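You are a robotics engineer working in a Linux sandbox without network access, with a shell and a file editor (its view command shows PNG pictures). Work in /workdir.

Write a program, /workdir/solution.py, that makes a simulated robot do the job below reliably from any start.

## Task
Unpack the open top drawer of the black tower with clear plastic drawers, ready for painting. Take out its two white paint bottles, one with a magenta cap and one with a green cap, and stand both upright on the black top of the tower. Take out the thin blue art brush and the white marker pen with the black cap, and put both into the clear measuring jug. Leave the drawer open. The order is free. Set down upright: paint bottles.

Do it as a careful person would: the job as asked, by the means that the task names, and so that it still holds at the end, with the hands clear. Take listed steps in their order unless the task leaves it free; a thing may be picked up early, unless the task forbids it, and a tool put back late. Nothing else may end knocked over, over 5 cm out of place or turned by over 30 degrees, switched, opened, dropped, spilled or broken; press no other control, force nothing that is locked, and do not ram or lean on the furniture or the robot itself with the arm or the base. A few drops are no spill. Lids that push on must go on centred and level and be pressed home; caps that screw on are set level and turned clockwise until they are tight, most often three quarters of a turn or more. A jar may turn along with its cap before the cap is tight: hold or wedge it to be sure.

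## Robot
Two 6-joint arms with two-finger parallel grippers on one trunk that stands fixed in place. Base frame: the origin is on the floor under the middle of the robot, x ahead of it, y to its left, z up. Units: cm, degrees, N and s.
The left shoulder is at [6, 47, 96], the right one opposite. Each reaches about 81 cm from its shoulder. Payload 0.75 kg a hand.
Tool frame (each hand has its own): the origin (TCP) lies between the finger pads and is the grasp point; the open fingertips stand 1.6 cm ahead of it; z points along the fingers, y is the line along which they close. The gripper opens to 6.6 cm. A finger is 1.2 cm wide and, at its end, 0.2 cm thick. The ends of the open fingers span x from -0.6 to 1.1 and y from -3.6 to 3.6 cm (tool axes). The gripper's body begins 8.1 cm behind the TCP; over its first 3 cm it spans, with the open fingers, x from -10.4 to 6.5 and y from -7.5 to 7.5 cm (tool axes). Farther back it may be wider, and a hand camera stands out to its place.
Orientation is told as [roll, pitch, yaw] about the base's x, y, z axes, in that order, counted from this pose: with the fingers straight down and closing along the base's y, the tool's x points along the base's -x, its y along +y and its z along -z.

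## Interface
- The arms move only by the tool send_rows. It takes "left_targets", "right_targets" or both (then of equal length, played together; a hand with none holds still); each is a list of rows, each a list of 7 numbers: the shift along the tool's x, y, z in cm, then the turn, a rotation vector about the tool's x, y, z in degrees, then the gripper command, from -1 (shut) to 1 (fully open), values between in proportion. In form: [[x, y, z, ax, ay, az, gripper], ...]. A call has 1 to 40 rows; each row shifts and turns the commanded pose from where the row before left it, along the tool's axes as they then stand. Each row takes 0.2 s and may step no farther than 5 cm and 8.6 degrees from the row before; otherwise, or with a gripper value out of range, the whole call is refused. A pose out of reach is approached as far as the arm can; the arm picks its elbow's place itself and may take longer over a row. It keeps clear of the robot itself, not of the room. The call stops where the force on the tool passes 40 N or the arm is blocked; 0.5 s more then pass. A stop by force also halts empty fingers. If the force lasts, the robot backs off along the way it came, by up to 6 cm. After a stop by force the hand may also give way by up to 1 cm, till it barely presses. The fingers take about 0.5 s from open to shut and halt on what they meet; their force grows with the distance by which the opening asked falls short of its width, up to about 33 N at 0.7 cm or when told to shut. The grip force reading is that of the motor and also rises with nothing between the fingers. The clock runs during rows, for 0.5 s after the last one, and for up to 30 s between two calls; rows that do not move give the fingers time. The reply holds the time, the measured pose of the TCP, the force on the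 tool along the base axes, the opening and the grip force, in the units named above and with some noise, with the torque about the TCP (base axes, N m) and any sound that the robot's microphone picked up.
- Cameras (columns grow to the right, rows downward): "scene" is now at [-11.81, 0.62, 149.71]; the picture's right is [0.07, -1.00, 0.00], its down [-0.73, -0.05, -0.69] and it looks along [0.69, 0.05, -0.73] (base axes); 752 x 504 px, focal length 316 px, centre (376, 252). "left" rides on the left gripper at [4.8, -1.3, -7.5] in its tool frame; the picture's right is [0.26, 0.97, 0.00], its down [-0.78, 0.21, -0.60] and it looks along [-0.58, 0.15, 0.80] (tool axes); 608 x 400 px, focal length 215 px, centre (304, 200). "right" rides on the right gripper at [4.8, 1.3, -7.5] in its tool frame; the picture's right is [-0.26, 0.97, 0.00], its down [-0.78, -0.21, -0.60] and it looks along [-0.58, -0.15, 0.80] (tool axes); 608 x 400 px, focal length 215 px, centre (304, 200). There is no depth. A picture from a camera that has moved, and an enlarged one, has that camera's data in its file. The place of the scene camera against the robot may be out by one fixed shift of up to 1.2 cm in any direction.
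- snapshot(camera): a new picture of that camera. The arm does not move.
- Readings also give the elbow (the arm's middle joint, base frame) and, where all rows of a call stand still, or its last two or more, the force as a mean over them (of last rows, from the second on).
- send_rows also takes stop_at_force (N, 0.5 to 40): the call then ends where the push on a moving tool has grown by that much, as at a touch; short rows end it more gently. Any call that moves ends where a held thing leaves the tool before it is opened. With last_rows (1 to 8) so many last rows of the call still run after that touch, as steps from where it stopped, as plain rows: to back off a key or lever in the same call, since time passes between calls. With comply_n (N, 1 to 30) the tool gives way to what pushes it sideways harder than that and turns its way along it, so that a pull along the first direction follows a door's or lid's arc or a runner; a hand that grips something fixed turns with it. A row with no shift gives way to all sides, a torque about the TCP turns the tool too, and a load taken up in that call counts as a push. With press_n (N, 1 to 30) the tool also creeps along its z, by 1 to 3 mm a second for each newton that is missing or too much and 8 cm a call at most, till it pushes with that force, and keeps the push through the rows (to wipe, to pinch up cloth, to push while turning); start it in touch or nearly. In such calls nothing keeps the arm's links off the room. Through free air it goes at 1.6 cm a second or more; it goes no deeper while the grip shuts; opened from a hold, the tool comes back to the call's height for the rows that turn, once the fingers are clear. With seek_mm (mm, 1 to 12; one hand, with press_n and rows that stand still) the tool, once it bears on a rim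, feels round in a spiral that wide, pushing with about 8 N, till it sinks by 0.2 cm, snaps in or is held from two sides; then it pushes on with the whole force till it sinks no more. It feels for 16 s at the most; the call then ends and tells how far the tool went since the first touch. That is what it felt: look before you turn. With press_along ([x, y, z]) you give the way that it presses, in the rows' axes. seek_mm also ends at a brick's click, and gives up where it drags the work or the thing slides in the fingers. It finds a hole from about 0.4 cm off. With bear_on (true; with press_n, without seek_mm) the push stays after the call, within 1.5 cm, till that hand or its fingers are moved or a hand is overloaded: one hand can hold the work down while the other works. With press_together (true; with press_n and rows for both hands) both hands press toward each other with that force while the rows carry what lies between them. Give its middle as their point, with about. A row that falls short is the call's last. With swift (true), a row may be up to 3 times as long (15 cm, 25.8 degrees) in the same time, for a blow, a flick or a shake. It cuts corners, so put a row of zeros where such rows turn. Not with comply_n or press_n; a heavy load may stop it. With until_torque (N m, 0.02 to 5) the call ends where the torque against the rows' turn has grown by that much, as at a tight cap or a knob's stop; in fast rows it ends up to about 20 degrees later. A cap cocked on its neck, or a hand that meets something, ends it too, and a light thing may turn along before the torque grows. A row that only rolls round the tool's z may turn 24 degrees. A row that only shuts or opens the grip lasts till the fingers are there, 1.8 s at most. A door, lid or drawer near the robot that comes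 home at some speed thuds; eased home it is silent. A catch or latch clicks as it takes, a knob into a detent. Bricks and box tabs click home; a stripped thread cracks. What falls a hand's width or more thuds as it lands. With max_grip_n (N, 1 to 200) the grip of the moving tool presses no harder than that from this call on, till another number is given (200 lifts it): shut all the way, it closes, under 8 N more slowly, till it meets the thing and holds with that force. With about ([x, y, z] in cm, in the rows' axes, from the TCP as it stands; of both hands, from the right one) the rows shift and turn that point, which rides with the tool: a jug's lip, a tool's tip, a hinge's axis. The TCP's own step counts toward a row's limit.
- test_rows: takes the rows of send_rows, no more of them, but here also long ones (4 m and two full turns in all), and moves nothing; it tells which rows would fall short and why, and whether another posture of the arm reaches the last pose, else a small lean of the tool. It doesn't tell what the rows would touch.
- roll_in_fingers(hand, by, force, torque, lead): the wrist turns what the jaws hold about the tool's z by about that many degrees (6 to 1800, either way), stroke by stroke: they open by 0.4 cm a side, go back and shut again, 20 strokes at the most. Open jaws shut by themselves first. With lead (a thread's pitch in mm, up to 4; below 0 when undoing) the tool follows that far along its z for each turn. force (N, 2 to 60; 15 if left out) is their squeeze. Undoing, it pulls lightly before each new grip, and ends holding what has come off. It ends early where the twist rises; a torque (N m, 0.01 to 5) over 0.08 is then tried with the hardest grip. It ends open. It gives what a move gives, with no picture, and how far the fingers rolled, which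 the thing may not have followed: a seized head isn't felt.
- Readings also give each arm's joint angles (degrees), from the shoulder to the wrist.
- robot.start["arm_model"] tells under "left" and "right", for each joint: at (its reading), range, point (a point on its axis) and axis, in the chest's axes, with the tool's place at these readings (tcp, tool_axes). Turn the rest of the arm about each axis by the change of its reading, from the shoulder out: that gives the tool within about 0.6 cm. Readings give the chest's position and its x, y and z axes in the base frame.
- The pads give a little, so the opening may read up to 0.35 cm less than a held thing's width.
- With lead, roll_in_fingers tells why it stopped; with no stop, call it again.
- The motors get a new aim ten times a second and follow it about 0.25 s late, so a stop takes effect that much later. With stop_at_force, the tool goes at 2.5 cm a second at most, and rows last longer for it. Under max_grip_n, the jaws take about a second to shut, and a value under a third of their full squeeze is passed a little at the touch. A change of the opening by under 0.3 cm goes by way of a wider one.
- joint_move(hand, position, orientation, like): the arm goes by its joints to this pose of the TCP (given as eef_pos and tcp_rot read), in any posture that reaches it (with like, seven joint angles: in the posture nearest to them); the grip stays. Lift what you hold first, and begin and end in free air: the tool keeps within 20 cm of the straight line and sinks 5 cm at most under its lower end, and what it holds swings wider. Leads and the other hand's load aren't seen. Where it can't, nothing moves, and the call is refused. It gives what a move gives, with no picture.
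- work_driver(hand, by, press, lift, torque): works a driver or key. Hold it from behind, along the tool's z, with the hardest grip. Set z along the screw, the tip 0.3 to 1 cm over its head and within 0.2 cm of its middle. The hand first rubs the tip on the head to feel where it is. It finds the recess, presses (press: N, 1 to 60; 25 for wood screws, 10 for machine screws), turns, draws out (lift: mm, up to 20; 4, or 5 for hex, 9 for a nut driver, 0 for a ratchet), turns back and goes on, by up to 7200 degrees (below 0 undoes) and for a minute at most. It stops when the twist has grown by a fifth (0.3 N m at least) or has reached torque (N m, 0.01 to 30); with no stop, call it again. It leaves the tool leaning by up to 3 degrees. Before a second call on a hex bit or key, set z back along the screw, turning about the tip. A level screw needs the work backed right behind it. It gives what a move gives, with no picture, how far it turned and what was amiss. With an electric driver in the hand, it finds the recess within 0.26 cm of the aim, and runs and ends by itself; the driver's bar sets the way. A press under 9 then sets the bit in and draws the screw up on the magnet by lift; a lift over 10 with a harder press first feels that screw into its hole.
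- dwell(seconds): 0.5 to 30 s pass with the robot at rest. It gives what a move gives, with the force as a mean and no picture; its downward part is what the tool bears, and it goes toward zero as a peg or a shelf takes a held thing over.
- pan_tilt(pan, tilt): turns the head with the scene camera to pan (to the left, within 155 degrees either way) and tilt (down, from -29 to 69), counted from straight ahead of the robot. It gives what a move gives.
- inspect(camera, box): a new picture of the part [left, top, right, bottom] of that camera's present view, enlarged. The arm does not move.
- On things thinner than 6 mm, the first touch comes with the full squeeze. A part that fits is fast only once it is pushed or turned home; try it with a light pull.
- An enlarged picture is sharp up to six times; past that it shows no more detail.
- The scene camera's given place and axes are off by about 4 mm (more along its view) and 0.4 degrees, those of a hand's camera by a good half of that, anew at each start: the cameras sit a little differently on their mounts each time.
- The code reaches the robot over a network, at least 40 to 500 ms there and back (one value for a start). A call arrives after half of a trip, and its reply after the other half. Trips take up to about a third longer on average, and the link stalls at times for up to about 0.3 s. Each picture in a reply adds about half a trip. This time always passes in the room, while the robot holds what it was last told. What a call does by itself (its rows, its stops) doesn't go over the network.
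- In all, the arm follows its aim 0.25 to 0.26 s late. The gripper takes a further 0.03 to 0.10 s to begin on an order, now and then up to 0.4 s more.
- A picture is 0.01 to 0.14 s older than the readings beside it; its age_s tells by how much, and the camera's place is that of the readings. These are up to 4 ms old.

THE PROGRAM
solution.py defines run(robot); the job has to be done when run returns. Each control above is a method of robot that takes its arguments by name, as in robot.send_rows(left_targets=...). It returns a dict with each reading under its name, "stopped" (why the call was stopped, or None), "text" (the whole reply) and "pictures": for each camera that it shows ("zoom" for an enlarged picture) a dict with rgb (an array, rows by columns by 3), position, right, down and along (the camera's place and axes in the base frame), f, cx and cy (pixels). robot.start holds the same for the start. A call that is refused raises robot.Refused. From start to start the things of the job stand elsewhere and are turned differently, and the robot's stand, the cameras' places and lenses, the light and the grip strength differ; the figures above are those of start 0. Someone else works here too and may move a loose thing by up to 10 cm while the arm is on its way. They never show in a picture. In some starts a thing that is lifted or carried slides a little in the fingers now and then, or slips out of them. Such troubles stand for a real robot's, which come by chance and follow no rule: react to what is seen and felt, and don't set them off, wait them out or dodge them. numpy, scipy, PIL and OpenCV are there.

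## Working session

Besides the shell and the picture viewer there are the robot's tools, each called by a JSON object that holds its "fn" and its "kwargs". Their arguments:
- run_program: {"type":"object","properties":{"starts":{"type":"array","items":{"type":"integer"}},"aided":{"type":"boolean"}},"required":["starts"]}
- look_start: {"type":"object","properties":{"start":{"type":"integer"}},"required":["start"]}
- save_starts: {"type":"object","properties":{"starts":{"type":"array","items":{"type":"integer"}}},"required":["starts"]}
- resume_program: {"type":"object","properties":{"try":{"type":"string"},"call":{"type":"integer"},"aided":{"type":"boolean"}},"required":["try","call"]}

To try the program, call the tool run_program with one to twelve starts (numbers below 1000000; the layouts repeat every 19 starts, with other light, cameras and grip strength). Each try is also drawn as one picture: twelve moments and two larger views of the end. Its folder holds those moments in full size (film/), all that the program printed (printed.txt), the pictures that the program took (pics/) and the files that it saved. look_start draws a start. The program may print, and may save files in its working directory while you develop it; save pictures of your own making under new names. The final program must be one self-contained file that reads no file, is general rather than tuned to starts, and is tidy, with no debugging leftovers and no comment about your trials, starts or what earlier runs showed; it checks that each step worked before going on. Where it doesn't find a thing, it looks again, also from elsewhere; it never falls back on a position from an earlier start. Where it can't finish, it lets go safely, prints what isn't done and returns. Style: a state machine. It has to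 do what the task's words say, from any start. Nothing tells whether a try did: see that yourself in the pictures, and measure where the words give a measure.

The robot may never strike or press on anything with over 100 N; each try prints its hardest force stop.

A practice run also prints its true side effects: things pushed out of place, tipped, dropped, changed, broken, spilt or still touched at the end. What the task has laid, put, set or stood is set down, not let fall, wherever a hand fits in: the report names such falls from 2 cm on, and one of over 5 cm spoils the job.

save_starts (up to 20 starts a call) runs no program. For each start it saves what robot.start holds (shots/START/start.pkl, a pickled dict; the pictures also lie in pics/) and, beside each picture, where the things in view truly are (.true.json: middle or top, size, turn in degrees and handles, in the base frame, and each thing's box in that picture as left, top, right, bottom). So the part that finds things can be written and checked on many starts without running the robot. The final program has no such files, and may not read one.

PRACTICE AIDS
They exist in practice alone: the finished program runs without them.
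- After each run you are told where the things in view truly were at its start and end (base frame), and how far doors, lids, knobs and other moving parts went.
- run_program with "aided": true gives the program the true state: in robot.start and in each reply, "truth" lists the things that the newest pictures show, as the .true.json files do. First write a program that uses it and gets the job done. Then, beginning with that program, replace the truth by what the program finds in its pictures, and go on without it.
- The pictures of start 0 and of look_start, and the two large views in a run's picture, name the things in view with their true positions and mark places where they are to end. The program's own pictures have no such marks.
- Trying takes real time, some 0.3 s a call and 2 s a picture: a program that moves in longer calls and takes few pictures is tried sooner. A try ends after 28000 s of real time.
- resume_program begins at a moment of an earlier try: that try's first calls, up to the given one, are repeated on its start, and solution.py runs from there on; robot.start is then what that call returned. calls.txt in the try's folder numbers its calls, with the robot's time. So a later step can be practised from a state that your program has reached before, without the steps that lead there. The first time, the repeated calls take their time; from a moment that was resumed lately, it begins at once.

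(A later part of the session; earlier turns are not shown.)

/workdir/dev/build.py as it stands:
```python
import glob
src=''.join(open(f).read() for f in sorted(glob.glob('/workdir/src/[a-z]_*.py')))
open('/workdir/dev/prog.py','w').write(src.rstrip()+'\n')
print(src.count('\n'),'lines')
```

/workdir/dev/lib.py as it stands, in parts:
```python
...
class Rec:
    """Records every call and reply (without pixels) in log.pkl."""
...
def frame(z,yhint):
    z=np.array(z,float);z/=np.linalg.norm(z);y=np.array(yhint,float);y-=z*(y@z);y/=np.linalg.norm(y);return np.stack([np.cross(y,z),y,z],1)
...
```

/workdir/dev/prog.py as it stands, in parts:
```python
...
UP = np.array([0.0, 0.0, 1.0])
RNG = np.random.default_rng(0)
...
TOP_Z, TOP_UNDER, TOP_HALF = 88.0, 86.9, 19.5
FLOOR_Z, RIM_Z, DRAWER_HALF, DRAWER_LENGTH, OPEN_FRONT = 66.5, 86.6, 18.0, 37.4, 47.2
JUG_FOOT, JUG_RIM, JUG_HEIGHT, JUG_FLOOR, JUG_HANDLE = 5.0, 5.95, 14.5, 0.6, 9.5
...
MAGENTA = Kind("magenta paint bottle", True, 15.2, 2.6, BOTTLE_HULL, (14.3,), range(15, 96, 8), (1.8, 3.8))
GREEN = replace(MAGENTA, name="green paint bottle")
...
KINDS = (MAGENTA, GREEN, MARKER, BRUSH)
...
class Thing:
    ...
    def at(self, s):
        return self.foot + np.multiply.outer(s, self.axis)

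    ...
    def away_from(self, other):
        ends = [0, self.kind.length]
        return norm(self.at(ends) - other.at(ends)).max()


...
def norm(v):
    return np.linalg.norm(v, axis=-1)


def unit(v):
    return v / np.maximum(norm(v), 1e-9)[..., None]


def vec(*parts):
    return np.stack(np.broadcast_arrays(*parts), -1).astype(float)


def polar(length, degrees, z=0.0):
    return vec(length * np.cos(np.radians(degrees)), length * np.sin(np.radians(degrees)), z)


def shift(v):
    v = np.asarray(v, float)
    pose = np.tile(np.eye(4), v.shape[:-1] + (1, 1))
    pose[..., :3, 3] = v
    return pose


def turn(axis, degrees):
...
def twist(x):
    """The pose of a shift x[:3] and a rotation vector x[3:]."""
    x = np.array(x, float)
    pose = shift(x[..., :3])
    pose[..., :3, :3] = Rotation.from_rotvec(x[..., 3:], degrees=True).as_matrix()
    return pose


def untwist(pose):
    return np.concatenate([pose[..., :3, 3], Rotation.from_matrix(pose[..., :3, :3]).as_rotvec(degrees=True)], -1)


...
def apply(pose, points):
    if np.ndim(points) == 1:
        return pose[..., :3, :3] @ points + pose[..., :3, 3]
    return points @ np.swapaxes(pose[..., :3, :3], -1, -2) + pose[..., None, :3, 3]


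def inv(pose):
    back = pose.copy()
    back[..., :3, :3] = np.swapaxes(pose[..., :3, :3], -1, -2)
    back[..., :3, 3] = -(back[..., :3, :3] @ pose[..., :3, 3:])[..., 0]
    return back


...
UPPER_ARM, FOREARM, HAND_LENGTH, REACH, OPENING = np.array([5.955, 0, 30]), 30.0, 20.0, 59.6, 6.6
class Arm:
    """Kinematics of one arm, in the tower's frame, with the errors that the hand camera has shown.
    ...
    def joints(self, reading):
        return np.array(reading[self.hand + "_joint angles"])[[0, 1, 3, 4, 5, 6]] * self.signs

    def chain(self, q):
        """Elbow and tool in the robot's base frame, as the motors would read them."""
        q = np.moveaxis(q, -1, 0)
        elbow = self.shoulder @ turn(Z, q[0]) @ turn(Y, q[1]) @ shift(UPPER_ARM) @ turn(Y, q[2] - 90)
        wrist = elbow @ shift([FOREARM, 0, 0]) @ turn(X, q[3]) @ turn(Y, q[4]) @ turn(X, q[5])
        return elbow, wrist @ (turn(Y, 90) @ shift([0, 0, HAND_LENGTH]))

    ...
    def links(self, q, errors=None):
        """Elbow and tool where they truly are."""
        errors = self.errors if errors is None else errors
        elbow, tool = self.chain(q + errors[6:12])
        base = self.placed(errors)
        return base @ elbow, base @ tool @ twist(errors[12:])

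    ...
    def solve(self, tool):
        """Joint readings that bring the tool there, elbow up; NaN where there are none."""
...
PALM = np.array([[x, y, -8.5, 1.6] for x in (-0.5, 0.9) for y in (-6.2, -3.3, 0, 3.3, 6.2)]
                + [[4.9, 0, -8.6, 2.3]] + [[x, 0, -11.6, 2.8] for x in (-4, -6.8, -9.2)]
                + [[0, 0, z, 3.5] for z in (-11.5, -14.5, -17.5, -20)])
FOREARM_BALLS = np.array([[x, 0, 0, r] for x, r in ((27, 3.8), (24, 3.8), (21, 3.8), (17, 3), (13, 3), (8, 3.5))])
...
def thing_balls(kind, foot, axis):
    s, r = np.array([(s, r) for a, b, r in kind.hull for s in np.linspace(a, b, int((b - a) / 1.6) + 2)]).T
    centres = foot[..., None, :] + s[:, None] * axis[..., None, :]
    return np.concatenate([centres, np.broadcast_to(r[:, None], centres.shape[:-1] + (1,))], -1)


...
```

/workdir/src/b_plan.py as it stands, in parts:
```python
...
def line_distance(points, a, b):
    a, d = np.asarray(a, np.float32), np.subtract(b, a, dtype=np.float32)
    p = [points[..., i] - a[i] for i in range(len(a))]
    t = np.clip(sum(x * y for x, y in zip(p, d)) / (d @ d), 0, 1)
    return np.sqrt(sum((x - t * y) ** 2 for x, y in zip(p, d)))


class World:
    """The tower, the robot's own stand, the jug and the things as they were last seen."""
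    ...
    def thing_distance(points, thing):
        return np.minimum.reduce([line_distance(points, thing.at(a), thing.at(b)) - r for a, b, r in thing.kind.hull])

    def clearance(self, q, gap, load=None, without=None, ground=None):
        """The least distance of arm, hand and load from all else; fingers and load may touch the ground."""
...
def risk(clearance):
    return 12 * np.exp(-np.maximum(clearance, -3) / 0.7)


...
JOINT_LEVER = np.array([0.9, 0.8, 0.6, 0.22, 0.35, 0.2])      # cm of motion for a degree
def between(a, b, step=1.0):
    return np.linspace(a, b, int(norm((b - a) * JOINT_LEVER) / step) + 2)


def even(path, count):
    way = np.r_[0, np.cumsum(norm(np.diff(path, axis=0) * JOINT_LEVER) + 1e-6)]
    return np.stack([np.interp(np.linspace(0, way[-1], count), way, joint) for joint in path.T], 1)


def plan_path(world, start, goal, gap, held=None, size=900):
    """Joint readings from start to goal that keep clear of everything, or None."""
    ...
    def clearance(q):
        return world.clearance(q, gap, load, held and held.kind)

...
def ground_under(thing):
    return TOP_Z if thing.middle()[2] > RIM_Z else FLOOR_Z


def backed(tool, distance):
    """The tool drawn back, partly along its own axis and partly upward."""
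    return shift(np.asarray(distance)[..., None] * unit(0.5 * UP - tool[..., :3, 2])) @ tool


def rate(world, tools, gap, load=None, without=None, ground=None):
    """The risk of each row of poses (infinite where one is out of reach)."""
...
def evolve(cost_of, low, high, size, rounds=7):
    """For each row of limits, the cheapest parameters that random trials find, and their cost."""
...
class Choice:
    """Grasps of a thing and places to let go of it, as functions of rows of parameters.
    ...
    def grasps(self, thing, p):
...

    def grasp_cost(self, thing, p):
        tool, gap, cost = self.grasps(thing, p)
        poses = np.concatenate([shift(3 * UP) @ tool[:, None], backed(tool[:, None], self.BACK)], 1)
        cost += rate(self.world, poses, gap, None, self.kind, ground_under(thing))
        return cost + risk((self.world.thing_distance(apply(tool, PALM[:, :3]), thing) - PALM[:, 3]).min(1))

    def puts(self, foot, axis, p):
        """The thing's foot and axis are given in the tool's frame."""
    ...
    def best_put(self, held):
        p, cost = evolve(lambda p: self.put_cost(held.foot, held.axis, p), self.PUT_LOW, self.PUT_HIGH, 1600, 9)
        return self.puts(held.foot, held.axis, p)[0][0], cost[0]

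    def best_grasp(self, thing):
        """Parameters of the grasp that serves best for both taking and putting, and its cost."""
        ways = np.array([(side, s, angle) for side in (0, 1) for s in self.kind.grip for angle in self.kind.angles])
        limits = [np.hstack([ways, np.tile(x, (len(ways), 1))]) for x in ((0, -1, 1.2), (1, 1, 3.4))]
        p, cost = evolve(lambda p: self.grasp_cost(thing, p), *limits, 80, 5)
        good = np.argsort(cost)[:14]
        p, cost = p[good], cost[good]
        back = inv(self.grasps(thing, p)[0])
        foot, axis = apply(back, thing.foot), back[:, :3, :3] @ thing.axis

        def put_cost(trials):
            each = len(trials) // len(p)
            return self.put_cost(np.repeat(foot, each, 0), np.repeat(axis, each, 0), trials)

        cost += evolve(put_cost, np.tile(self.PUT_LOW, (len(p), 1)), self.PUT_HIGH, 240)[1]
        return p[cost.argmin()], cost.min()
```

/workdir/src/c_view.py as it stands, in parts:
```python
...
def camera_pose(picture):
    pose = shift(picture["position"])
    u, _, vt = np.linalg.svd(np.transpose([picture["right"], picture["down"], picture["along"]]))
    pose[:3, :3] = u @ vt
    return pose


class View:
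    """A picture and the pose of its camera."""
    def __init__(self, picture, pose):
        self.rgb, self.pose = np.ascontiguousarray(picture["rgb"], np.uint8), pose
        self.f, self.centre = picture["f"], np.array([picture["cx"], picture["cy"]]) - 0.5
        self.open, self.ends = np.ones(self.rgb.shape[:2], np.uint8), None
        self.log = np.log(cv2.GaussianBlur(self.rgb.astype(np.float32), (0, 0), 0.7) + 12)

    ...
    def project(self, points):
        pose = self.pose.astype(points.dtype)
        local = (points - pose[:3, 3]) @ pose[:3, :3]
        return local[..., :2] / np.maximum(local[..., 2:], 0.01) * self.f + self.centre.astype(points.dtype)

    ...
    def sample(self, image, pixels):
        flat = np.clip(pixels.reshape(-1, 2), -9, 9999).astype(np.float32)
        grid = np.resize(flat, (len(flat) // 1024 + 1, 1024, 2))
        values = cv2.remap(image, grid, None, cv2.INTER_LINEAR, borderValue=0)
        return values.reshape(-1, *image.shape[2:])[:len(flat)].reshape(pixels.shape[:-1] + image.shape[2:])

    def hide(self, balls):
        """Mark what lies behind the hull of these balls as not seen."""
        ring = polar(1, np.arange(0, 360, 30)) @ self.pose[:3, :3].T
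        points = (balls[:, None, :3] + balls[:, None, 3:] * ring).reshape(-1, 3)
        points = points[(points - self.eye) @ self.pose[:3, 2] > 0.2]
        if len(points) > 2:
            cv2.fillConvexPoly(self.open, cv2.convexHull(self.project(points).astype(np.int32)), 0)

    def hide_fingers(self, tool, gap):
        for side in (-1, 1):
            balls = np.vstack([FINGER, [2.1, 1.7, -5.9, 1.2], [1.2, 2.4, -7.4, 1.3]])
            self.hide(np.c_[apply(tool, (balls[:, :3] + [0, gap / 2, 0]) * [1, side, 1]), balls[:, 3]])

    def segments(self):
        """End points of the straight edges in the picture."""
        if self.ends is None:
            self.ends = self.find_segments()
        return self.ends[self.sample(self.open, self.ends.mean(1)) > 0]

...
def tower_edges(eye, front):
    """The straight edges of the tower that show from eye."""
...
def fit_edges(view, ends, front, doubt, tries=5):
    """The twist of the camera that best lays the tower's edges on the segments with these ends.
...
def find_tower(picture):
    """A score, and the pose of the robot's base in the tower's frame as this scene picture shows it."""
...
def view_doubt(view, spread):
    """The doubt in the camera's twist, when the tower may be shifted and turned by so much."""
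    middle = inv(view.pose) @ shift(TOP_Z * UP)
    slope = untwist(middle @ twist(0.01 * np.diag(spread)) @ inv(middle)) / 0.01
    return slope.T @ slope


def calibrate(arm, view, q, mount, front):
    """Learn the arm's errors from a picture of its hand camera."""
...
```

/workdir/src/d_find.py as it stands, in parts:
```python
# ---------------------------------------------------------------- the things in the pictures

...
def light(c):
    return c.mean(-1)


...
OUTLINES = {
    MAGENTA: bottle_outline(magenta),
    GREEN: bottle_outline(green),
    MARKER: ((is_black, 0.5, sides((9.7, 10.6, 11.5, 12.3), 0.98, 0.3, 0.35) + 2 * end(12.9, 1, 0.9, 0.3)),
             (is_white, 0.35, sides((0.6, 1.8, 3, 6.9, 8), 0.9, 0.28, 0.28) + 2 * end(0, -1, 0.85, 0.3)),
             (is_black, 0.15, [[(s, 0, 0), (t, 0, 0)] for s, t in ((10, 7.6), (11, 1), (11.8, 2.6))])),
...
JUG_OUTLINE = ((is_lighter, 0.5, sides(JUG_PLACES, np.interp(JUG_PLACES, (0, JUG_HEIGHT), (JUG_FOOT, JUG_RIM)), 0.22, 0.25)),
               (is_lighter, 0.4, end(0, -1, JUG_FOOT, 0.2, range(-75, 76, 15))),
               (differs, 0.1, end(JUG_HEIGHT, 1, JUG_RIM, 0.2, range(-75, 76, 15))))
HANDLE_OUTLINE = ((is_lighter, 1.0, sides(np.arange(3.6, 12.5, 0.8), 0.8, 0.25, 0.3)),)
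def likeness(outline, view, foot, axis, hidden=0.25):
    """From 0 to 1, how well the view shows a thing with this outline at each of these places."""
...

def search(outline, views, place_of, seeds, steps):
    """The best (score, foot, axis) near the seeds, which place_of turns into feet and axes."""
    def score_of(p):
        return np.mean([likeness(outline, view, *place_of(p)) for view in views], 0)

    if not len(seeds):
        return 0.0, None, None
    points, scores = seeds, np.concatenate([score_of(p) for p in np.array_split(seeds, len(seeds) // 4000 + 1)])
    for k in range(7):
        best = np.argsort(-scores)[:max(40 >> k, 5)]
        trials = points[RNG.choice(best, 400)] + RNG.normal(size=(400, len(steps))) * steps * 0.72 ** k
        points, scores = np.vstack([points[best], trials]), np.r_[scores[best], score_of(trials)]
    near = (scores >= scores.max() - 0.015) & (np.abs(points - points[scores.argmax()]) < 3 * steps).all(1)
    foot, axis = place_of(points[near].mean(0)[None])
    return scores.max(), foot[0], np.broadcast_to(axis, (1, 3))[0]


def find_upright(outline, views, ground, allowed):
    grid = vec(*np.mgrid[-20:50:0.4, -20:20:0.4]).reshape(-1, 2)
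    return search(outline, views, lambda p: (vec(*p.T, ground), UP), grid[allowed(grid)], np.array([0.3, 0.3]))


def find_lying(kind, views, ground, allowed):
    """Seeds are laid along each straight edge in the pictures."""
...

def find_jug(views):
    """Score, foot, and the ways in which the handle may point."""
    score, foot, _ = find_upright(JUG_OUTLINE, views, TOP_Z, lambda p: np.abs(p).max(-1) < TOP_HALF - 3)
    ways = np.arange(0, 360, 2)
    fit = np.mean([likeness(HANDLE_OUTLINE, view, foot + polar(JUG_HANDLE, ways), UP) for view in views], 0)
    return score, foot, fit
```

```bash
cd /workdir/src
python3 - <<'EOF'
s=open('b_plan.py').read()
a=s.index('    def best_grasp(self')
s=s[:a]+'''    def ways(self):
        """Limits of the parameters for each way to hold the thing."""
        ways = [(side, s, angle) for side in (0, 1) for s in self.kind.grip for angle in self.kind.angles]
        return [np.hstack([ways, np.tile(x, (len(ways), 1))]) for x in ((0, -1, 1.2), (1, 1, 3.4))]

    def later_costs(self, thing, p):
        """The cost of the best put that each of these grasps allows."""
        back = inv(self.grasps(thing, p)[0])
        foot, axis = apply(back, thing.foot), back[:, :3, :3] @ thing.axis

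        def put_cost(trials):
            each = len(trials) // len(p)
            return self.put_cost(np.repeat(foot, each, 0), np.repeat(axis, each, 0), trials)

        return evolve(put_cost, np.tile(self.PUT_LOW, (len(p), 1)), self.PUT_HIGH, 240)[1]

    def best_grasp(self, thing):
        """Parameters of the grasp that serves best for both taking and putting, and its cost."""
        p, cost = evolve(lambda p: self.grasp_cost(thing, p), *self.ways(), 120, 6)
        good = np.argsort(cost)[:14]
        p, cost = p[good], cost[good] + self.later_costs(thing, p[good])
        return p[cost.argmin()], cost.min()

    def best_detour(self, thing):
        """A first grasp, the motion that lays the thing where a good grasp can follow, and the whole cost."""
        limits = [[(side, s, angle, *x) for side in (0, 1)]
                  for s, angle, x in ((2, 50, (0, -1, 1.2)), (self.kind.length - 2, 90, (1, 1, 3.4)))]
        first, cost = evolve(lambda p: self.grasp_cost(thing, p), *limits, 1200)
        first, cost = first[cost.argmin()], cost.min()
        tool, gap, _ = (x[0] for x in self.grasps(thing, first[None]))
        held, (low, high) = thing.moved(inv(tool)), self.ways()
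        later = self.later_costs(thing, (low + high) / 2)
        good = np.argsort(later)[:5]

        def motion(p):
            return shift(vec(p[:, 6], p[:, 7], FLOOR_Z + self.kind.rest)) @ turn(Z, p[:, 8]) @ shift(-thing.middle())

        def second_cost(p):
            laid, load = (motion(p) @ tool)[:, None], thing_balls(self.kind, held.foot, held.axis)
            return (self.grasp_cost(thing, p, motion(p)) + np.abs(p[:, 8]) / 90
                    + rate(self.world, laid, gap, load, self.kind, FLOOR_Z)
                    + rate(self.world, backed(laid, self.BACK), gap, None, self.kind, FLOOR_Z))

        low, high = (np.hstack([a[good], np.tile(b, (5, 1))]) for a, b in ((low, (20, -13, -150)), (high, (42, 13, 150))))
        p, rest = evolve(second_cost, low, high, 900)
        best = (rest + later[good]).argmin()
        return first, motion(p)[best], cost + rest[best] + later[good][best]


'''
s=s.replace('''    def grasp_cost(self, thing, p):
        tool, gap, cost = self.grasps(thing, p)
        poses = np.concatenate([shift(3 * UP) @ tool[:, None], backed(tool[:, None], self.BACK)], 1)
        cost += rate(self.world, poses, gap, None, self.kind, ground_under(thing))
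        return cost + risk((self.world.thing_distance(apply(tool, PALM[:, :3]), thing) - PALM[:, 3]).min(1))
''','''    def grasp_cost(self, thing, p, motion=None):
        """With motion, for the thing as it will lie in the drawer after that."""
        tool, gap, cost = self.grasps(thing, p)
        cost += risk((self.world.thing_distance(apply(tool, PALM[:, :3]), thing) - PALM[:, 3]).min(1))
        tool, ground = (tool, ground_under(thing)) if motion is None else (motion @ tool, FLOOR_Z)
        poses = np.concatenate([shift(3 * UP) @ tool[:, None], backed(tool[:, None], self.BACK)], 1)
        return cost + rate(self.world, poses, gap, None, self.kind, ground)
''')
s=s.replace('''        p, cost = evolve(lambda p: self.put_cost(held.foot, held.axis, p), self.PUT_LOW, self.PUT_HIGH, 1600, 9)
        return self.puts(held.foot, held.axis, p)[0][0], cost[0]
''','''        p, cost = evolve(lambda p: self.put_cost(held.foot, held.axis, p), self.PUT_LOW, self.PUT_HIGH, 1600, 9)
        return p[0], cost[0]
''')
s+='''def best_outlook(world, mount, lens, points, start, used):
    """Joint readings from which the hand camera sees these points, away from the places already used."""
    arm, middle = world.arm, points.mean(0)

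    def tools(p):
        way = unit(middle - p[:, :3])
        return frame(p[:, :3], way, (0, 1, 0)) @ turn(Z, p[:, 3]) @ turn(X, -p[:, 4]) @ inv(mount)

    def cost_of(p):
        eye, tool = p[:, None, :3], tools(p)
        seen = lens.sample(lens.open, lens.project(apply(inv(tool), points))) > 0
        passing = eye + (points - eye) * ((TOP_Z - eye[..., 2:]) / (points[:, 2:] - eye[..., 2:]))
        seen &= (points[:, 2] >= TOP_Z) | (world.on_top(passing) > 0)
        cost = 30 * (1 - seen.mean(1)) + 0.06 * norm(p[:, :3] - middle) + rate(world, tool[:, None], OPENING)
        cost += 0.012 * np.nan_to_num(norm((arm.solve(tool) - start) * JOINT_LEVER))
        return cost + sum(8 * np.exp(-(norm(p[:, :3] - place) / 13) ** 2) for place in used)

    p = evolve(cost_of, (15, -25, 100, -180, 10), (65, 40, 135, 180, 30), 3000)[0]
    return arm.solve(tools(p)[0])


'''
open('b_plan.py','w').write(s)

s=open('d_find.py').read()
s=s.replace('''def search(outline, views, place_of, seeds, steps):
    """The best (score, foot, axis) near the seeds, which place_of turns into feet and axes."""
    def score_of(p):
        return np.mean([likeness(outline, view, *place_of(p)) for view in views], 0)
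''','''def search(outline, views, place_of, seeds, steps, hidden=0.25, pull=0.0):
    """The best (score, foot, axis) near the seeds, which place_of turns into feet and axes."""
    def score_of(p):
        scores = np.array([likeness(outline, view, *place_of(p), hidden) for view in views])
        return 0.6 * scores.max(0) + 0.4 * scores.mean(0) - pull * ((p / steps) ** 2).sum(1)
''')
a=s.index('def find_jug(')
s=s[:a]+'''def find_near(thing, views):
    """The thing, shifted and turned a little on its ground."""
    def place_of(p):
        axis = turn(Z, p[:, 2])[:, :3, :3] @ thing.axis
        return thing.middle() + p * [1, 1, 0] - thing.kind.length / 2 * axis, axis

    steps = np.array([0.35, 0.35, 2.0])
    return search(OUTLINES[thing.kind], views, place_of, 2 * steps * RNG.normal(size=(1500, 3)), steps, 0.55, 0.002)


def find_held(held, tool, views):
    """The held thing, slid and turned between the pads."""
    def place_of(p):
        pose = tool @ twist(p)
        return apply(pose, held.foot), pose[:, :3, :3] @ held.axis

    steps = np.array([0.4, 0.12, 0.4, 1.0, 3.5, 1.0])
    seeds = 2.5 * steps * RNG.normal(size=(4000, 6)) * RNG.uniform(0, 1, (4000, 1))
    return search(OUTLINES[held.kind], views, place_of, seeds, steps, 0.55, 0.002)


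def find_in_jug(kind, views, jug):
    """A stick that stands on the jug's floor and leans on its wall or rim, either end down."""
    def place_of(p):
        low = polar(np.minimum(np.abs(p[:, 0]), JUG_FOOT - 0.7), p[:, 1], JUG_FLOOR + p[:, 3])
        high = polar(JUG_RIM - 0.9, p[:, 2], 0)
        high[:, 2] = np.minimum(low[:, 2] + np.sqrt(kind.length ** 2 - norm((high - low)[:, :2]) ** 2), JUG_HEIGHT)
        axis, other_end = unit(high - low), p[:, 4:] > 0
        return jug + np.where(other_end, low + kind.length * axis, low), np.where(other_end, -axis, axis)

    seeds = RNG.uniform((1, 0, 0, 0, -1), (5, 360, 360, 1, 1), (8000, 5))
    return search(OUTLINES[kind], views, place_of, seeds, np.array([0.5, 7, 7, 0.3, 0.01]))


def find_jug(views):
    """Score, foot, and the ways in which the handle may point."""
    score, foot, _ = find_upright(JUG_OUTLINE, views, TOP_Z, lambda p: np.abs(p).max(-1) < TOP_HALF - 3)
    ways = np.arange(0, 360, 2)
    fit = np.mean([likeness(HANDLE_OUTLINE, view, foot + polar(JUG_HANDLE, ways), UP) for view in views], 0)
    fit, least, handles = fit.copy(), fit.max() - 0.08, []
    while fit.max() > least and len(handles) < 3:
        handles.append(ways[fit.argmax()])
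        fit[np.abs((ways - handles[-1] + 180) % 360 - 180) < 20] = -1
    return score, foot, handles


def bare_top(views):
    """On a grid of 0.5 cm, the distance from whatever is not seen to be the bare black top."""
    grid = vec(*np.mgrid[-19:19.1:0.5, -19:19.1:0.5], TOP_Z)
    bare = np.zeros(grid.shape[:2], bool)
    for view in views:
        pixels = view.project(grid)
        shade, seen = light(view.sample(view.log, pixels)), view.sample(view.open, pixels) > 0
        if seen.mean() > 0.2:
            bare |= seen & (shade < np.percentile(shade[seen], 25) + 0.35)
    bare = cv2.morphologyEx(bare.astype(np.uint8), cv2.MORPH_CLOSE, np.ones((5, 5), np.uint8))
    return 0.5 * cv2.distanceTransform(bare, cv2.DIST_L2, 5)


'''
open('d_find.py','w').write(s)

s=open('c_view.py').read()
s=s.replace('''    def segments(self):
        """End''','''    def hide_arm(self, elbow, tool, gap):
        self.hide_fingers(tool, gap)
        for pose, balls in ((tool, PALM[:10]), (tool, PALM[10:14]), (tool, PALM[14:]), (elbow, FOREARM_BALLS)):
            self.hide(np.c_[apply(pose, balls[:, :3]), balls[:, 3]])

    def segments(self):
        """End''')
s+='''def find_front(view, front):
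    """How far the drawer stands out, if the view shows it better than the last figure."""
    ends = view.segments()
    fronts = front + np.r_[0, -3:3.1:0.5]
    scores = [fit_edges(view, ends, x, 1e-4 * np.eye(6), 1)[0] for x in fronts]
    return fronts[np.argmax(scores)] if max(scores) > scores[0] + 1 else front


'''
open('c_view.py','w').write(s)
EOF
cat > e_hand.py <<'EOF'
# ---------------------------------------------------------------- moving the hand

class Setback(Exception):
    """A step did not work; the job looks again and goes on from there."""


class Hand:
    """Drives one arm. Friction makes a joint trail its command, so the command leads by as much."""
    LEAD_UP, LEAD_DOWN = np.array([0.1, 0.3, 0.2, 0.2, 0.1, 0]), np.array([-0.1, -1.5, -0.1, -0.2, -0.3, 0])

    def __init__(self, robot, arm):
        self.robot, self.arm, self.reading = robot, arm, robot.start
        self.lead, self.grip = np.zeros(6), 1.0

    @property
    def q(self):
        return self.arm.joints(self.reading)

    @property
    def tool(self):
        return self.arm.tool(self.q)

    @property
    def gap(self):
        return self.reading[self.arm.hand + "_grip_width"]

    def send(self, steps):
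        rows = [[*map(float, step), self.grip] for step in steps]
        for first in range(0, len(rows), 40):
            self.reading = self.robot.send_rows(**{self.arm.hand + "_targets": rows[first:first + 40]})
            if self.reading["stopped"] or "out of reach" in self.reading["text"]:
                self.lead = np.zeros(6)
                raise Setback(self.reading["stopped"] or "out of reach")

    def open(self, gap):
        self.grip = float(np.clip(2 * gap / OPENING - 1, -1, 1))
        self.send(np.zeros((2, 6)))

    def follow(self, path):
        """One row for each set of joint readings after the first, or more where a step is too long."""
        aims = [self.q + self.lead]
        for before, q in zip(path, path[1:]):
            lead = np.where(q > before + 0.06, self.LEAD_UP, np.where(q < before - 0.06, self.LEAD_DOWN, self.lead))
            jump = untwist(inv(self.arm.chain(aims[-1])[1]) @ self.arm.chain(q + lead)[1])
            aims += list(np.linspace(aims[-1], q + lead, int(max(norm(jump[:3]) / 4, norm(jump[3:]) / 7)) + 2)[1:])
            self.lead = lead
        poses = self.arm.chain(np.array(aims))[1]
        self.send(np.vstack([untwist(inv(poses[:-1]) @ poses[1:]), np.zeros((1, 6))]))

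    def slide(self, tool, close=0.2, step=0.8):
        """Go there by a short straight way, and again until the readings agree."""
        goal = self.arm.solve(tool)
        if not np.isfinite(goal).all():
            raise Setback("out of reach")
        for _ in range(3):
            self.follow(between(self.q, goal, step))
            if norm(self.tool[:3, 3] - tool[:3, 3]) < close:
                break

    def sink(self, distance):
        step = np.r_[self.tool[2, :3] * -distance, 0, 0, 0]
        self.send([step])

    def touch_down(self, most):
        """Sink in small steps till the hand stops following; leave it barely touching. True if it touched."""
        height, lag = self.tool[2, 3], 0.0
        for _ in range(int(most / 0.2) + 2):
            self.sink(0.2)
            lag, height = max(lag + 0.17 - (height - self.tool[2, 3]), 0), self.tool[2, 3]
            if lag > 0.3:
                self.sink(-0.3)
                return True
        return False


EOF
cat > f_job.py <<'EOF'
# ---------------------------------------------------------------- the job

SEEN, SEEN_AGAIN, TRIES = 0.62, 0.64, 6
DRAWER_POINTS = vec(*np.mgrid[13:46:8, -16:17:8], FLOOR_Z).reshape(-1, 3)
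TOP_POINTS = vec(*np.mgrid[0:17:8, -16:17:16], TOP_Z).reshape(-1, 3)


class Job:
    """The state machine: each state is a method that returns the next one."""

    def __init__(self, robot):
        self.robot, self.world = robot, None
        self.done, self.tries, self.misses, self.outlooks = set(), dict.fromkeys(KINDS, 0), 0, []
        self.kind = self.held = None

    def run(self):
        state = self.locate
        for _ in range(400):
            try:
                state = state()
            except (Setback, self.robot.Refused) as trouble:
                print(f"{state.__name__}: {trouble}")
                state = self.recover if self.world else None
            if state is None:
                break
        left = [kind.name for kind in KINDS if kind not in self.done]
        print("Not done: " + ", ".join(left) if left else "All four things are in their places.")

    # ---- looking

    def zoom(self, camera, whole, points):
        """A picture of the part of the camera's view that holds these points."""
        size, pixels = np.array(whole.rgb.shape[1::-1]), whole.project(points)
        low, high = np.clip(pixels.min(0) - 8, 0, size), np.clip(pixels.max(0) + 8, 0, size)
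        part = size * np.clip(((high - low) / size).max(), 0.2, 1)
        low = np.clip((low + high - part) / 2, 0, size - part)
        return self.robot.inspect(camera=camera, box=[int(x) for x in (*low, *(low + part))])["pictures"]["zoom"]

    def scene_view(self, low=FLOOR_Z):
        front = self.world.front if low < TOP_Z else 30
        corners = [(x, y, z) for x, z in ((-20, TOP_Z), (0, 112), (22, 112), (front, RIM_Z), (front, low)) for y in (-20, 20)]
        picture = self.zoom("scene", self.scene, np.array(corners, float))
        view = View(picture, self.scene.pose)
        view.hide_arm(*self.arm.links(self.hand.q), self.hand.gap)
        return view

    def hand_view(self, points=None):
        """A picture of the hand camera, enlarged round these points; it also corrects the arm's errors."""
        arm, q = self.arm, self.hand.q
        if points is None:
            picture = self.robot.snapshot(camera=arm.hand)["pictures"][arm.hand]
        else:
            picture = self.zoom(arm.hand, self.lens, apply(inv(self.hand.tool), points))
        return self.calibrated(picture, q)

    def calibrated(self, picture, q):
        arm = self.arm
        mount = inv(arm.chain(q)[1]) @ camera_pose(picture)
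        view = View(picture, arm.tool(q) @ mount)
        view.hide_fingers(arm.tool(q), self.hand.gap)
        arm.doubt = arm.doubt + np.diag(np.repeat([0, 0, 0.1, 0.3, 0.05, 0.3], 3) ** 2)
        calibrate(arm, view, q, mount, self.world.front)
        return view

    def see_jug(self, views):
        score, foot, handles = find_jug(views)
        if score > 0.55:
            moved = self.world.jug is None or norm(foot - self.world.jug) > 1.5
            self.world.jug = foot
            if moved or self.held is None:
                self.world.handles = handles
        return score > 0.55

    def see(self, kind, views):
        """Where the thing is, or None, and whether that is where it belongs."""
        world, outline = self.world, OUTLINES[kind]

        def in_drawer(p):
            return world.in_drawer(p) < 0

        def on_top(p):
            return world.on_top(p) < 0

        places = [(0.0, False, find_lying(kind, views, FLOOR_Z, in_drawer))]
        if kind.bottle:
            places.append((0.1, False, find_upright(outline, views, FLOOR_Z, in_drawer)))
        if self.tries[kind]:
            places.append((0.0, False, find_lying(kind, views, TOP_Z, on_top)))
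            if kind.bottle:
                places.append((0.1, True, find_upright(outline, views, TOP_Z, on_top)))
            elif world.jug is not None:
                places.append((0.1, True, find_in_jug(kind, views, world.jug)))
        bonus, home, (score, foot, axis) = max(places, key=lambda place: place[0] + place[2][0])
        return (Thing(kind, foot, axis), home) if score + bonus > SEEN else (None, False)

    def spots(self, places):
        """The cost of standing a bottle there: near the edge, near other things, or in the way to the jug."""
        cells = np.round((places[..., :2] + 19) * 2).astype(int)
        cost = 2 * np.exp((np.abs(places[..., :2]).max(-1) - 15) / 1.2) + risk(self.bare[cells[..., 0], cells[..., 1]] - 2.6)
        shoulder = apply(self.arm.base, self.arm.shoulder[:3, 3])
        return cost + 3 * np.exp(-(line_distance(places[..., :2], self.world.jug[:2], shoulder[:2]) / 7) ** 2)

    # ---- moving

    def way_to(self, goal):
        if np.isfinite(goal).all():
            for size in (900, 2500):
                path = plan_path(self.world, self.hand.q, goal, self.hand.gap, self.held, size)
                if path is not None:
                    return even(path, 200)
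        raise Setback("no clear way")

    def travel(self, path):
        """Follow the path, the slower the nearer it comes to anything."""
        held = self.held
        room = self.world.clearance(path, self.hand.gap, held and thing_balls(held.kind, held.foot, held.axis), held and held.kind)
        rows = np.r_[0, np.cumsum(norm(np.diff(path, axis=0) * JOINT_LEVER) / np.clip(0.7 * room[1:], 0.9, 2.2 if held else 3))]
        self.hand.follow(path[np.searchsorted(rows, np.linspace(0, rows[-1], int(rows[-1]) + 2)).clip(max=len(path) - 1)])
        if held and not self.holds():
            raise Setback("the thing has left the fingers")

    def holds(self):
        return self.kind.width[0] < self.hand.gap < self.kind.width[1]

    def let_go(self):
        hand = self.hand
        self.world.things[self.kind], self.held = self.held.moved(hand.tool), None
        hand.open(hand.gap + (2.6 if self.kind.bottle else 1.5))
        hand.send(np.zeros((2, 6)))
        hand.slide(backed(hand.tool, Choice.BACK[-1]), 1.0)

    # ---- states

    def locate(self):
        """Find the tower, and take the arm that is nearer to its drawer."""
        picture, pans = self.robot.start["pictures"]["scene"], [0, -40, 40, -20, 20]
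        score, base = find_tower(picture)
        while score < 15:
            if not pans:
                raise Setback("the tower is not in sight")
            self.robot.pan_tilt(pan=pans.pop(0), tilt=48)
            picture = self.robot.snapshot(camera="scene")["pictures"]["scene"]
            score, base = find_tower(picture)
        self.scene = View(picture, base @ camera_pose(picture))
        close = View(self.zoom("scene", self.scene, tower_edges(self.scene.eye, OPEN_FRONT)[:12].reshape(-1, 3)), self.scene.pose)
        front = find_front(close, OPEN_FRONT)
        x = fit_edges(close, close.segments(), front, view_doubt(close, [0.8, 0.8, 0.6, 0.4, 0.4, 0.4]))[1]
        self.scene.pose = self.scene.pose @ twist(x)
        base = self.scene.pose @ inv(camera_pose(picture))
        self.arm = min((Arm(side, base) for side in ("left", "right")),
                       key=lambda arm: norm(apply(base @ arm.shoulder, np.zeros(3)) - [20, 0, TOP_Z]))
        self.hand, self.world = Hand(self.robot, self.arm), World(self.arm, front)
        self.see_jug([View(close.picture, self.scene.pose)])
        picture = self.robot.start["pictures"][self.arm.hand]
        self.lens = View(picture, inv(self.arm.chain(self.hand.q)[1]) @ camera_pose(picture))
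        self.lens.hide_fingers(np.eye(4), OPENING)
        return self.survey

    def survey(self):
        """Look at everything from above the drawer, and choose what comes next."""
        world, points = self.world, np.vstack([DRAWER_POINTS, DRAWER_POINTS[10::2] + 15 * UP, TOP_POINTS])
        self.travel(self.way_to(best_outlook(world, self.lens.pose, self.lens, points, self.hand.q, self.outlooks)))
        if self.hand.gap < OPENING - 0.3:
            self.hand.open(OPENING)
        views = [self.hand_view(np.vstack([points, TOP_POINTS + 20 * UP])), self.scene_view()]
        world.front = find_front(views[0], world.front)
        missing = set() if self.see_jug(views) else {"jug"}
        self.bare = bare_top(views)
        for kind in KINDS:
            thing, home = self.see(kind, views)
            if thing is None:
                missing.add(kind)
            else:
                world.things[kind] = thing
                (self.done.add if home else self.done.discard)(kind)
        waiting = [kind for kind in KINDS if kind not in self.done and self.tries[kind] < TRIES]
        ready = [kind for kind in waiting if kind not in missing and world.jug is not None]
        if waiting and (waiting[0] in missing or "jug" in missing) and len(self.outlooks) < 3:
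            self.outlooks.append(views[0].eye)
            return self.survey
        self.outlooks = []
        if not ready:
            return None
        self.kind = ready[0]
        return self.approach

    def approach(self):
        """Choose a grasp and go to just before it."""
        self.tries[self.kind] += 1
        self.choice, thing = Choice(self.world, self.kind, self.spots), self.world.things[self.kind]
        self.grasp, cost = self.choice.best_grasp(thing)
        self.detour = None
        if cost > 13 and thing.axis[2] < 0.7:
            first, motion, whole = self.choice.best_detour(thing)
            if whole + 4 < cost:
                self.grasp, self.detour, cost = first, motion, whole
        if cost > 60:
            raise Setback("no grasp with room for the hand")
        tool, gap, _ = (x[0] for x in self.choice.grasps(thing, self.grasp[None]))
        self.hand.open(gap)
        self.travel(self.way_to(self.arm.solve(backed(tool, Choice.BACK[-1]))))
        return self.take_aim

    def take_aim(self):
        """Make sure that the thing is still there, and find it exactly."""
        thing, view = self.world.things[self.kind], self.hand_view()
        score, foot, axis = find_near(thing, [view])
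        if score < SEEN_AGAIN:
            del self.world.things[self.kind]
            raise Setback("the thing is not where it was")
        self.world.things[self.kind] = Thing(self.kind, foot, axis)
        return self.take if self.world.things[self.kind].away_from(thing) < 1.5 else self.approach

    def take(self):
        hand, thing = self.hand, self.world.things[self.kind]
        tool, gap, _ = (x[0] for x in self.choice.grasps(thing, self.grasp[None]))
        hand.slide(backed(tool, 3.0), 0.3)
        if self.kind.bottle:
            hand.slide(tool)
        else:
            hand.slide(shift(0.8 * UP) @ tool, 0.3)
            hand.touch_down(1.4 + gap / 2 * abs(tool[2, 1]))
            if abs(tool[2, 1]) > 0.1:
                hand.open(2 * self.kind.rest + 0.7)
                hand.touch_down(1.0)
        hand.open(0)
        self.taken_at = hand.tool
        if not self.holds():
            hand.open(gap)
            hand.slide(backed(hand.tool, Choice.BACK[-1]), 1.0)
            raise Setback("the fingers have missed")
        held = thing.moved(inv(shift((hand.tool - tool)[:3, 3] * [1, 1, self.kind.bottle]) @ tool))
        self.held = Thing(self.kind, held.foot * [1, 0, 1], unit(held.axis * [1, 0, 1]))
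        del self.world.things[self.kind]
        hand.slide(shift(3 * UP) @ hand.tool, 0.8)
        if not self.holds():
            raise Setback("the thing has left the fingers")
        self.put, self.looks = None, 0
        return self.carry if self.detour is None else self.lay_down

    def put_pose(self):
        return self.choice.puts(self.held.foot, self.held.axis, self.put[None])[0][0]

    def carry(self):
        """Bring the thing over its place, with a halt for a look before the hand gets near the jug."""
        self.put, cost = self.choice.best_put(self.held)
        if cost > 40 or self.looks > 5:
            self.detour = np.eye(4)
            return self.lay_down
        path = self.way_to(self.arm.solve(shift(3.5 * UP) @ self.put_pose()))
        if self.looks == 0:
            ends = apply(self.arm.tool(path), self.held.at(np.array([0, self.kind.length])))
            near = (ends[..., 2].min(1) > TOP_Z) & (self.world.on_top(ends).min(1) < 4)
            path = path[:max(near.argmax(), 1) + 1]
        self.travel(path)
        return self.check_load

    def check_load(self):
        """See how the thing sits in the fingers, and where the jug and the other bottle are now."""
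        world, planned = self.world, self.put_pose()
        views = [self.hand_view(), self.scene_view(TOP_Z)]
        self.see_jug(views)
        for kind in self.done & {MAGENTA, GREEN}:
            score, foot, axis = find_upright(OUTLINES[kind], views, TOP_Z, lambda p: world.on_top(p) < 0)
            if score > SEEN + 0.1:
                world.things[kind] = Thing(kind, foot, axis)
        score, foot, axis = find_held(self.held, self.hand.tool, views)
        if score > SEEN_AGAIN:
            self.held = Thing(self.kind, foot, axis).moved(inv(self.hand.tool))
        self.looks += 1
        change = untwist(inv(planned) @ self.put_pose())
        cost = self.choice.put_cost(self.held.foot, self.held.axis, self.put[None])[0]
        there = self.looks > 1 and norm(change[:3]) < 2.5 and norm(change[3:]) < 12 and cost < 20
        return self.set_down if there else self.carry

    def set_down(self):
        hand, tool = self.hand, self.put_pose()
        hand.slide(shift(3.0 * UP) @ tool, 0.4)
        if self.kind.bottle:
            hand.slide(shift(1.0 * UP) @ tool, 0.4)
            if not hand.touch_down(2.5):
                raise Setback("the bottle has not met the top")
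        else:
            hand.slide(tool, 0.3, 0.5)
        self.let_go()
        return self.survey

    def lay_down(self):
        """Set the thing down in the drawer: for a better grasp, or because it cannot be put away."""
        tool = self.detour @ self.taken_at
        self.travel(self.way_to(self.arm.solve(shift(3 * UP) @ tool)))
        self.hand.slide(shift(0.8 * UP) @ tool, 0.3)
        self.hand.touch_down(2.0)
        self.let_go()
        return self.survey

    def recover(self):
        """After a setback: go on with what is still held, or else look again."""
        self.misses += 1
        if self.held is not None and self.holds():
            self.looks += 1
            return self.carry if self.looks < 9 else None
        self.held = None
        return self.survey if self.misses < 25 else None


def run(robot):
    Job(robot).run()
EOF
sed -i 's/        self.rgb, self.pose = np.ascontiguousarray(picture\["rgb"\], np.uint8), pose/        self.picture, self.pose = picture, pose\n        self.rgb = np.ascontiguousarray(picture["rgb"], np.uint8)/' c_view.py
cd ../dev; python3 build.py
cat > wrap.py <<'EOF'
"""Development wrapper: logs calls, states, detections and views."""
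import os; os.environ['OMP_NUM_THREADS']='1'
import pickle,time,functools,numpy as np,prog
from lib import Rec
np.set_printoptions(precision=2,suppress=True,linewidth=200)
def go(robot,entry=None):
    robot=Rec(robot); out=open('trace.txt','w'); ev=open('events.pkl','wb'); views=[]
    def say(*a): print(f'[{robot._n}]',*a,file=out,flush=True)
    def event(*a): pickle.dump((robot._n,)+a,ev); ev.flush()
    J=prog.Job; job=J(robot); prog.print=lambda *a:(print(*a),say('PRINT',*a))
    def vid(v):
        if not hasattr(v,'n'):
            v.n=len(views); views.append(1); event('view',v.n,v.pose,np.packbits(v.open),getattr(v,'call',None))
        return v.n
    oi=prog.View.__init__
    def init(s,*a): oi(s,*a); s.call=robot._n
    prog.View.__init__=init
    def state(name):
        f=getattr(J,name)
        @functools.wraps(f)
        def g(s):
            t=time.process_time(); say('==',name,s.kind and s.kind.name)
            try: return f(s)
            finally:
                if s.world:
                    event('state',name,s.kind and s.kind.name,{k.name:(t.foot,t.axis) for k,t in s.world.things.items()},s.world.jug,s.world.handles,s.held and (s.held.foot,s.held.axis),s.hand.tool,s.arm.errors,s.arm.base)
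                    say('   end',name,'tcp',s.hand.tool[:3,3],'q',s.hand.q,'gap',s.hand.gap,'front',s.world.front,'cpu %.1f'%(time.process_time()-t),*(['held',s.held.foot,s.held.axis] if s.held else []))
        setattr(J,name,g)
    for n in [n for n in 'locate survey approach take_aim take carry check_load set_down lay_down recover give_up finish withdraw'.split() if hasattr(J,n)]: state(n)
    def finder(name):
        f=getattr(prog,name)
        def g(*a,**k):
            r=f(*a,**k); vs=[x for x in a if isinstance(x,list) and x and isinstance(x[0],prog.View)][0]
            k0=a[0]; nm=getattr(getattr(k0,'kind',k0),'name',None) or ([k.name for k,o in prog.OUTLINES.items() if o is k0]+['jug'])[0]
            ids=[vid(v) for v in vs]; gr=[x for x in a if isinstance(x,float)]
            if not(name=='find_upright' and nm=='jug'):
                say('  ',name,nm[:7],*gr,ids,'%.2f'%r[0],*r[1:]); event('find',name,nm,ids,r,gr)
            return r
        setattr(prog,name,g)
    for n in 'find_upright find_lying find_near find_held find_in_jug find_jug'.split(): finder(n)
    oc=prog.calibrate
    def cal(arm,view,q,*a):
        b=arm.tool(q); r=oc(arm,view,q,*a); say('   calibrate %.1f'%r[0],prog.untwist(prog.inv(b)@arm.tool(q))); return r
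    prog.calibrate=cal
    for n in ('best_grasp','best_put','best_detour'):
        def mk(n,f):
            def g(s,*a): r=f(s,*a); say('  ',n,r[0],'cost %.1f'%r[-1]); return r
            return g
        setattr(prog.Choice,n,mk(n,getattr(prog.Choice,n)))
    of=prog.Hand.follow
    def fol(s,path):
        try: of(s,path)
        finally: event('follow',path[0],path[-1],s.q,s.lead,job.held is not None and job.kind.bottle,len(path))
    prog.Hand.follow=fol
    ot=prog.Hand.touch_down
    def td(s,*a):
        z=s.tool[2,3]; r=ot(s,*a); say('   touch',r,'from %.2f to %.2f'%(z,s.tool[2,3]),'tips %.2f'%prog.apply(s.tool,np.array([[x,y*(s.gap/2+.2),1.6] for x in(-.2,.5) for y in (-1,1)]))[:,2].min(),*(['foot',prog.apply(s.tool,job.held.foot)] if job.held else [])); return r
    prog.Hand.touch_down=td
    job.run()
EOF
cat > /workdir/solution.py <<'EOF'
import sys
sys.path.insert(0,'/workdir/dev')
import wrap
def run(robot):
    wrap.go(robot)
EOF
python3 -c "import wrap"
```

```text
1326 lines
```

{"fn": "run_program", "kwargs": {"starts": [0], "aided": true}}

```text
start 0: the program ran to its end; ended at 291 s after 153 calls; force stops 0; side effects: none; picture: runs/008_start0/film.png
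truly, at the start (base frame, cm): magenta paint bottle middle [37.8, 4.4, 73.9], turned -125.0 degrees; plastic drawer tower top top [66.0, -2.3, 88.0], turned -135.0 degrees; sea green paint bottle middle [47.9, 33.7, 73.9], turned 80.0 degrees; art brush middle [50.1, 23.3, 67.0], turned 133.0 degrees; measuring jug middle [63.2, 10.8, 95.2], turned -33.0 degrees; marker pen middle [34.7, 20.5, 67.5], turned 135.0 degrees; lid middle [47.9, 33.7, 80.8], turned 80.0 degrees
truly, at the end (base frame, cm): magenta paint bottle middle [48.7, 0.9, 95.4], turned -57.0 degrees; plastic drawer tower top top [66.0, -2.3, 88.0], turned -135.0 degrees; sea green paint bottle middle [50.0, -7.5, 95.4], turned 11.0 degrees; art brush middle [62.7, 9.7, 97.8], turned -47.0 degrees; measuring jug middle [63.2, 10.8, 95.2], turned -33.0 degrees; marker pen middle [64.5, 10.2, 95.4], turned 70.0 degrees; tower's top drawer middle [45.9, 17.8, 72.9], slid to 27.63 (shut 0.0, open 30.4); marker cap middle [63.2, 11.0, 90.6], turned 70.0 degrees; lid middle [48.7, 0.9, 102.2], turned -57.0 degrees
truly, parts that move: tower's top drawer slides from 0 (shut) to 304 (open) mm: 280 at the start, 276.1 to 280 on the way, 276.3 at the end; tower's second drawer slides from 0 (shut) to 304 (open) mm: 0 at the start, 0 to 0 on the way, 0 at the end
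take_aim: the thing is not where it was
All four things are in their places.
```

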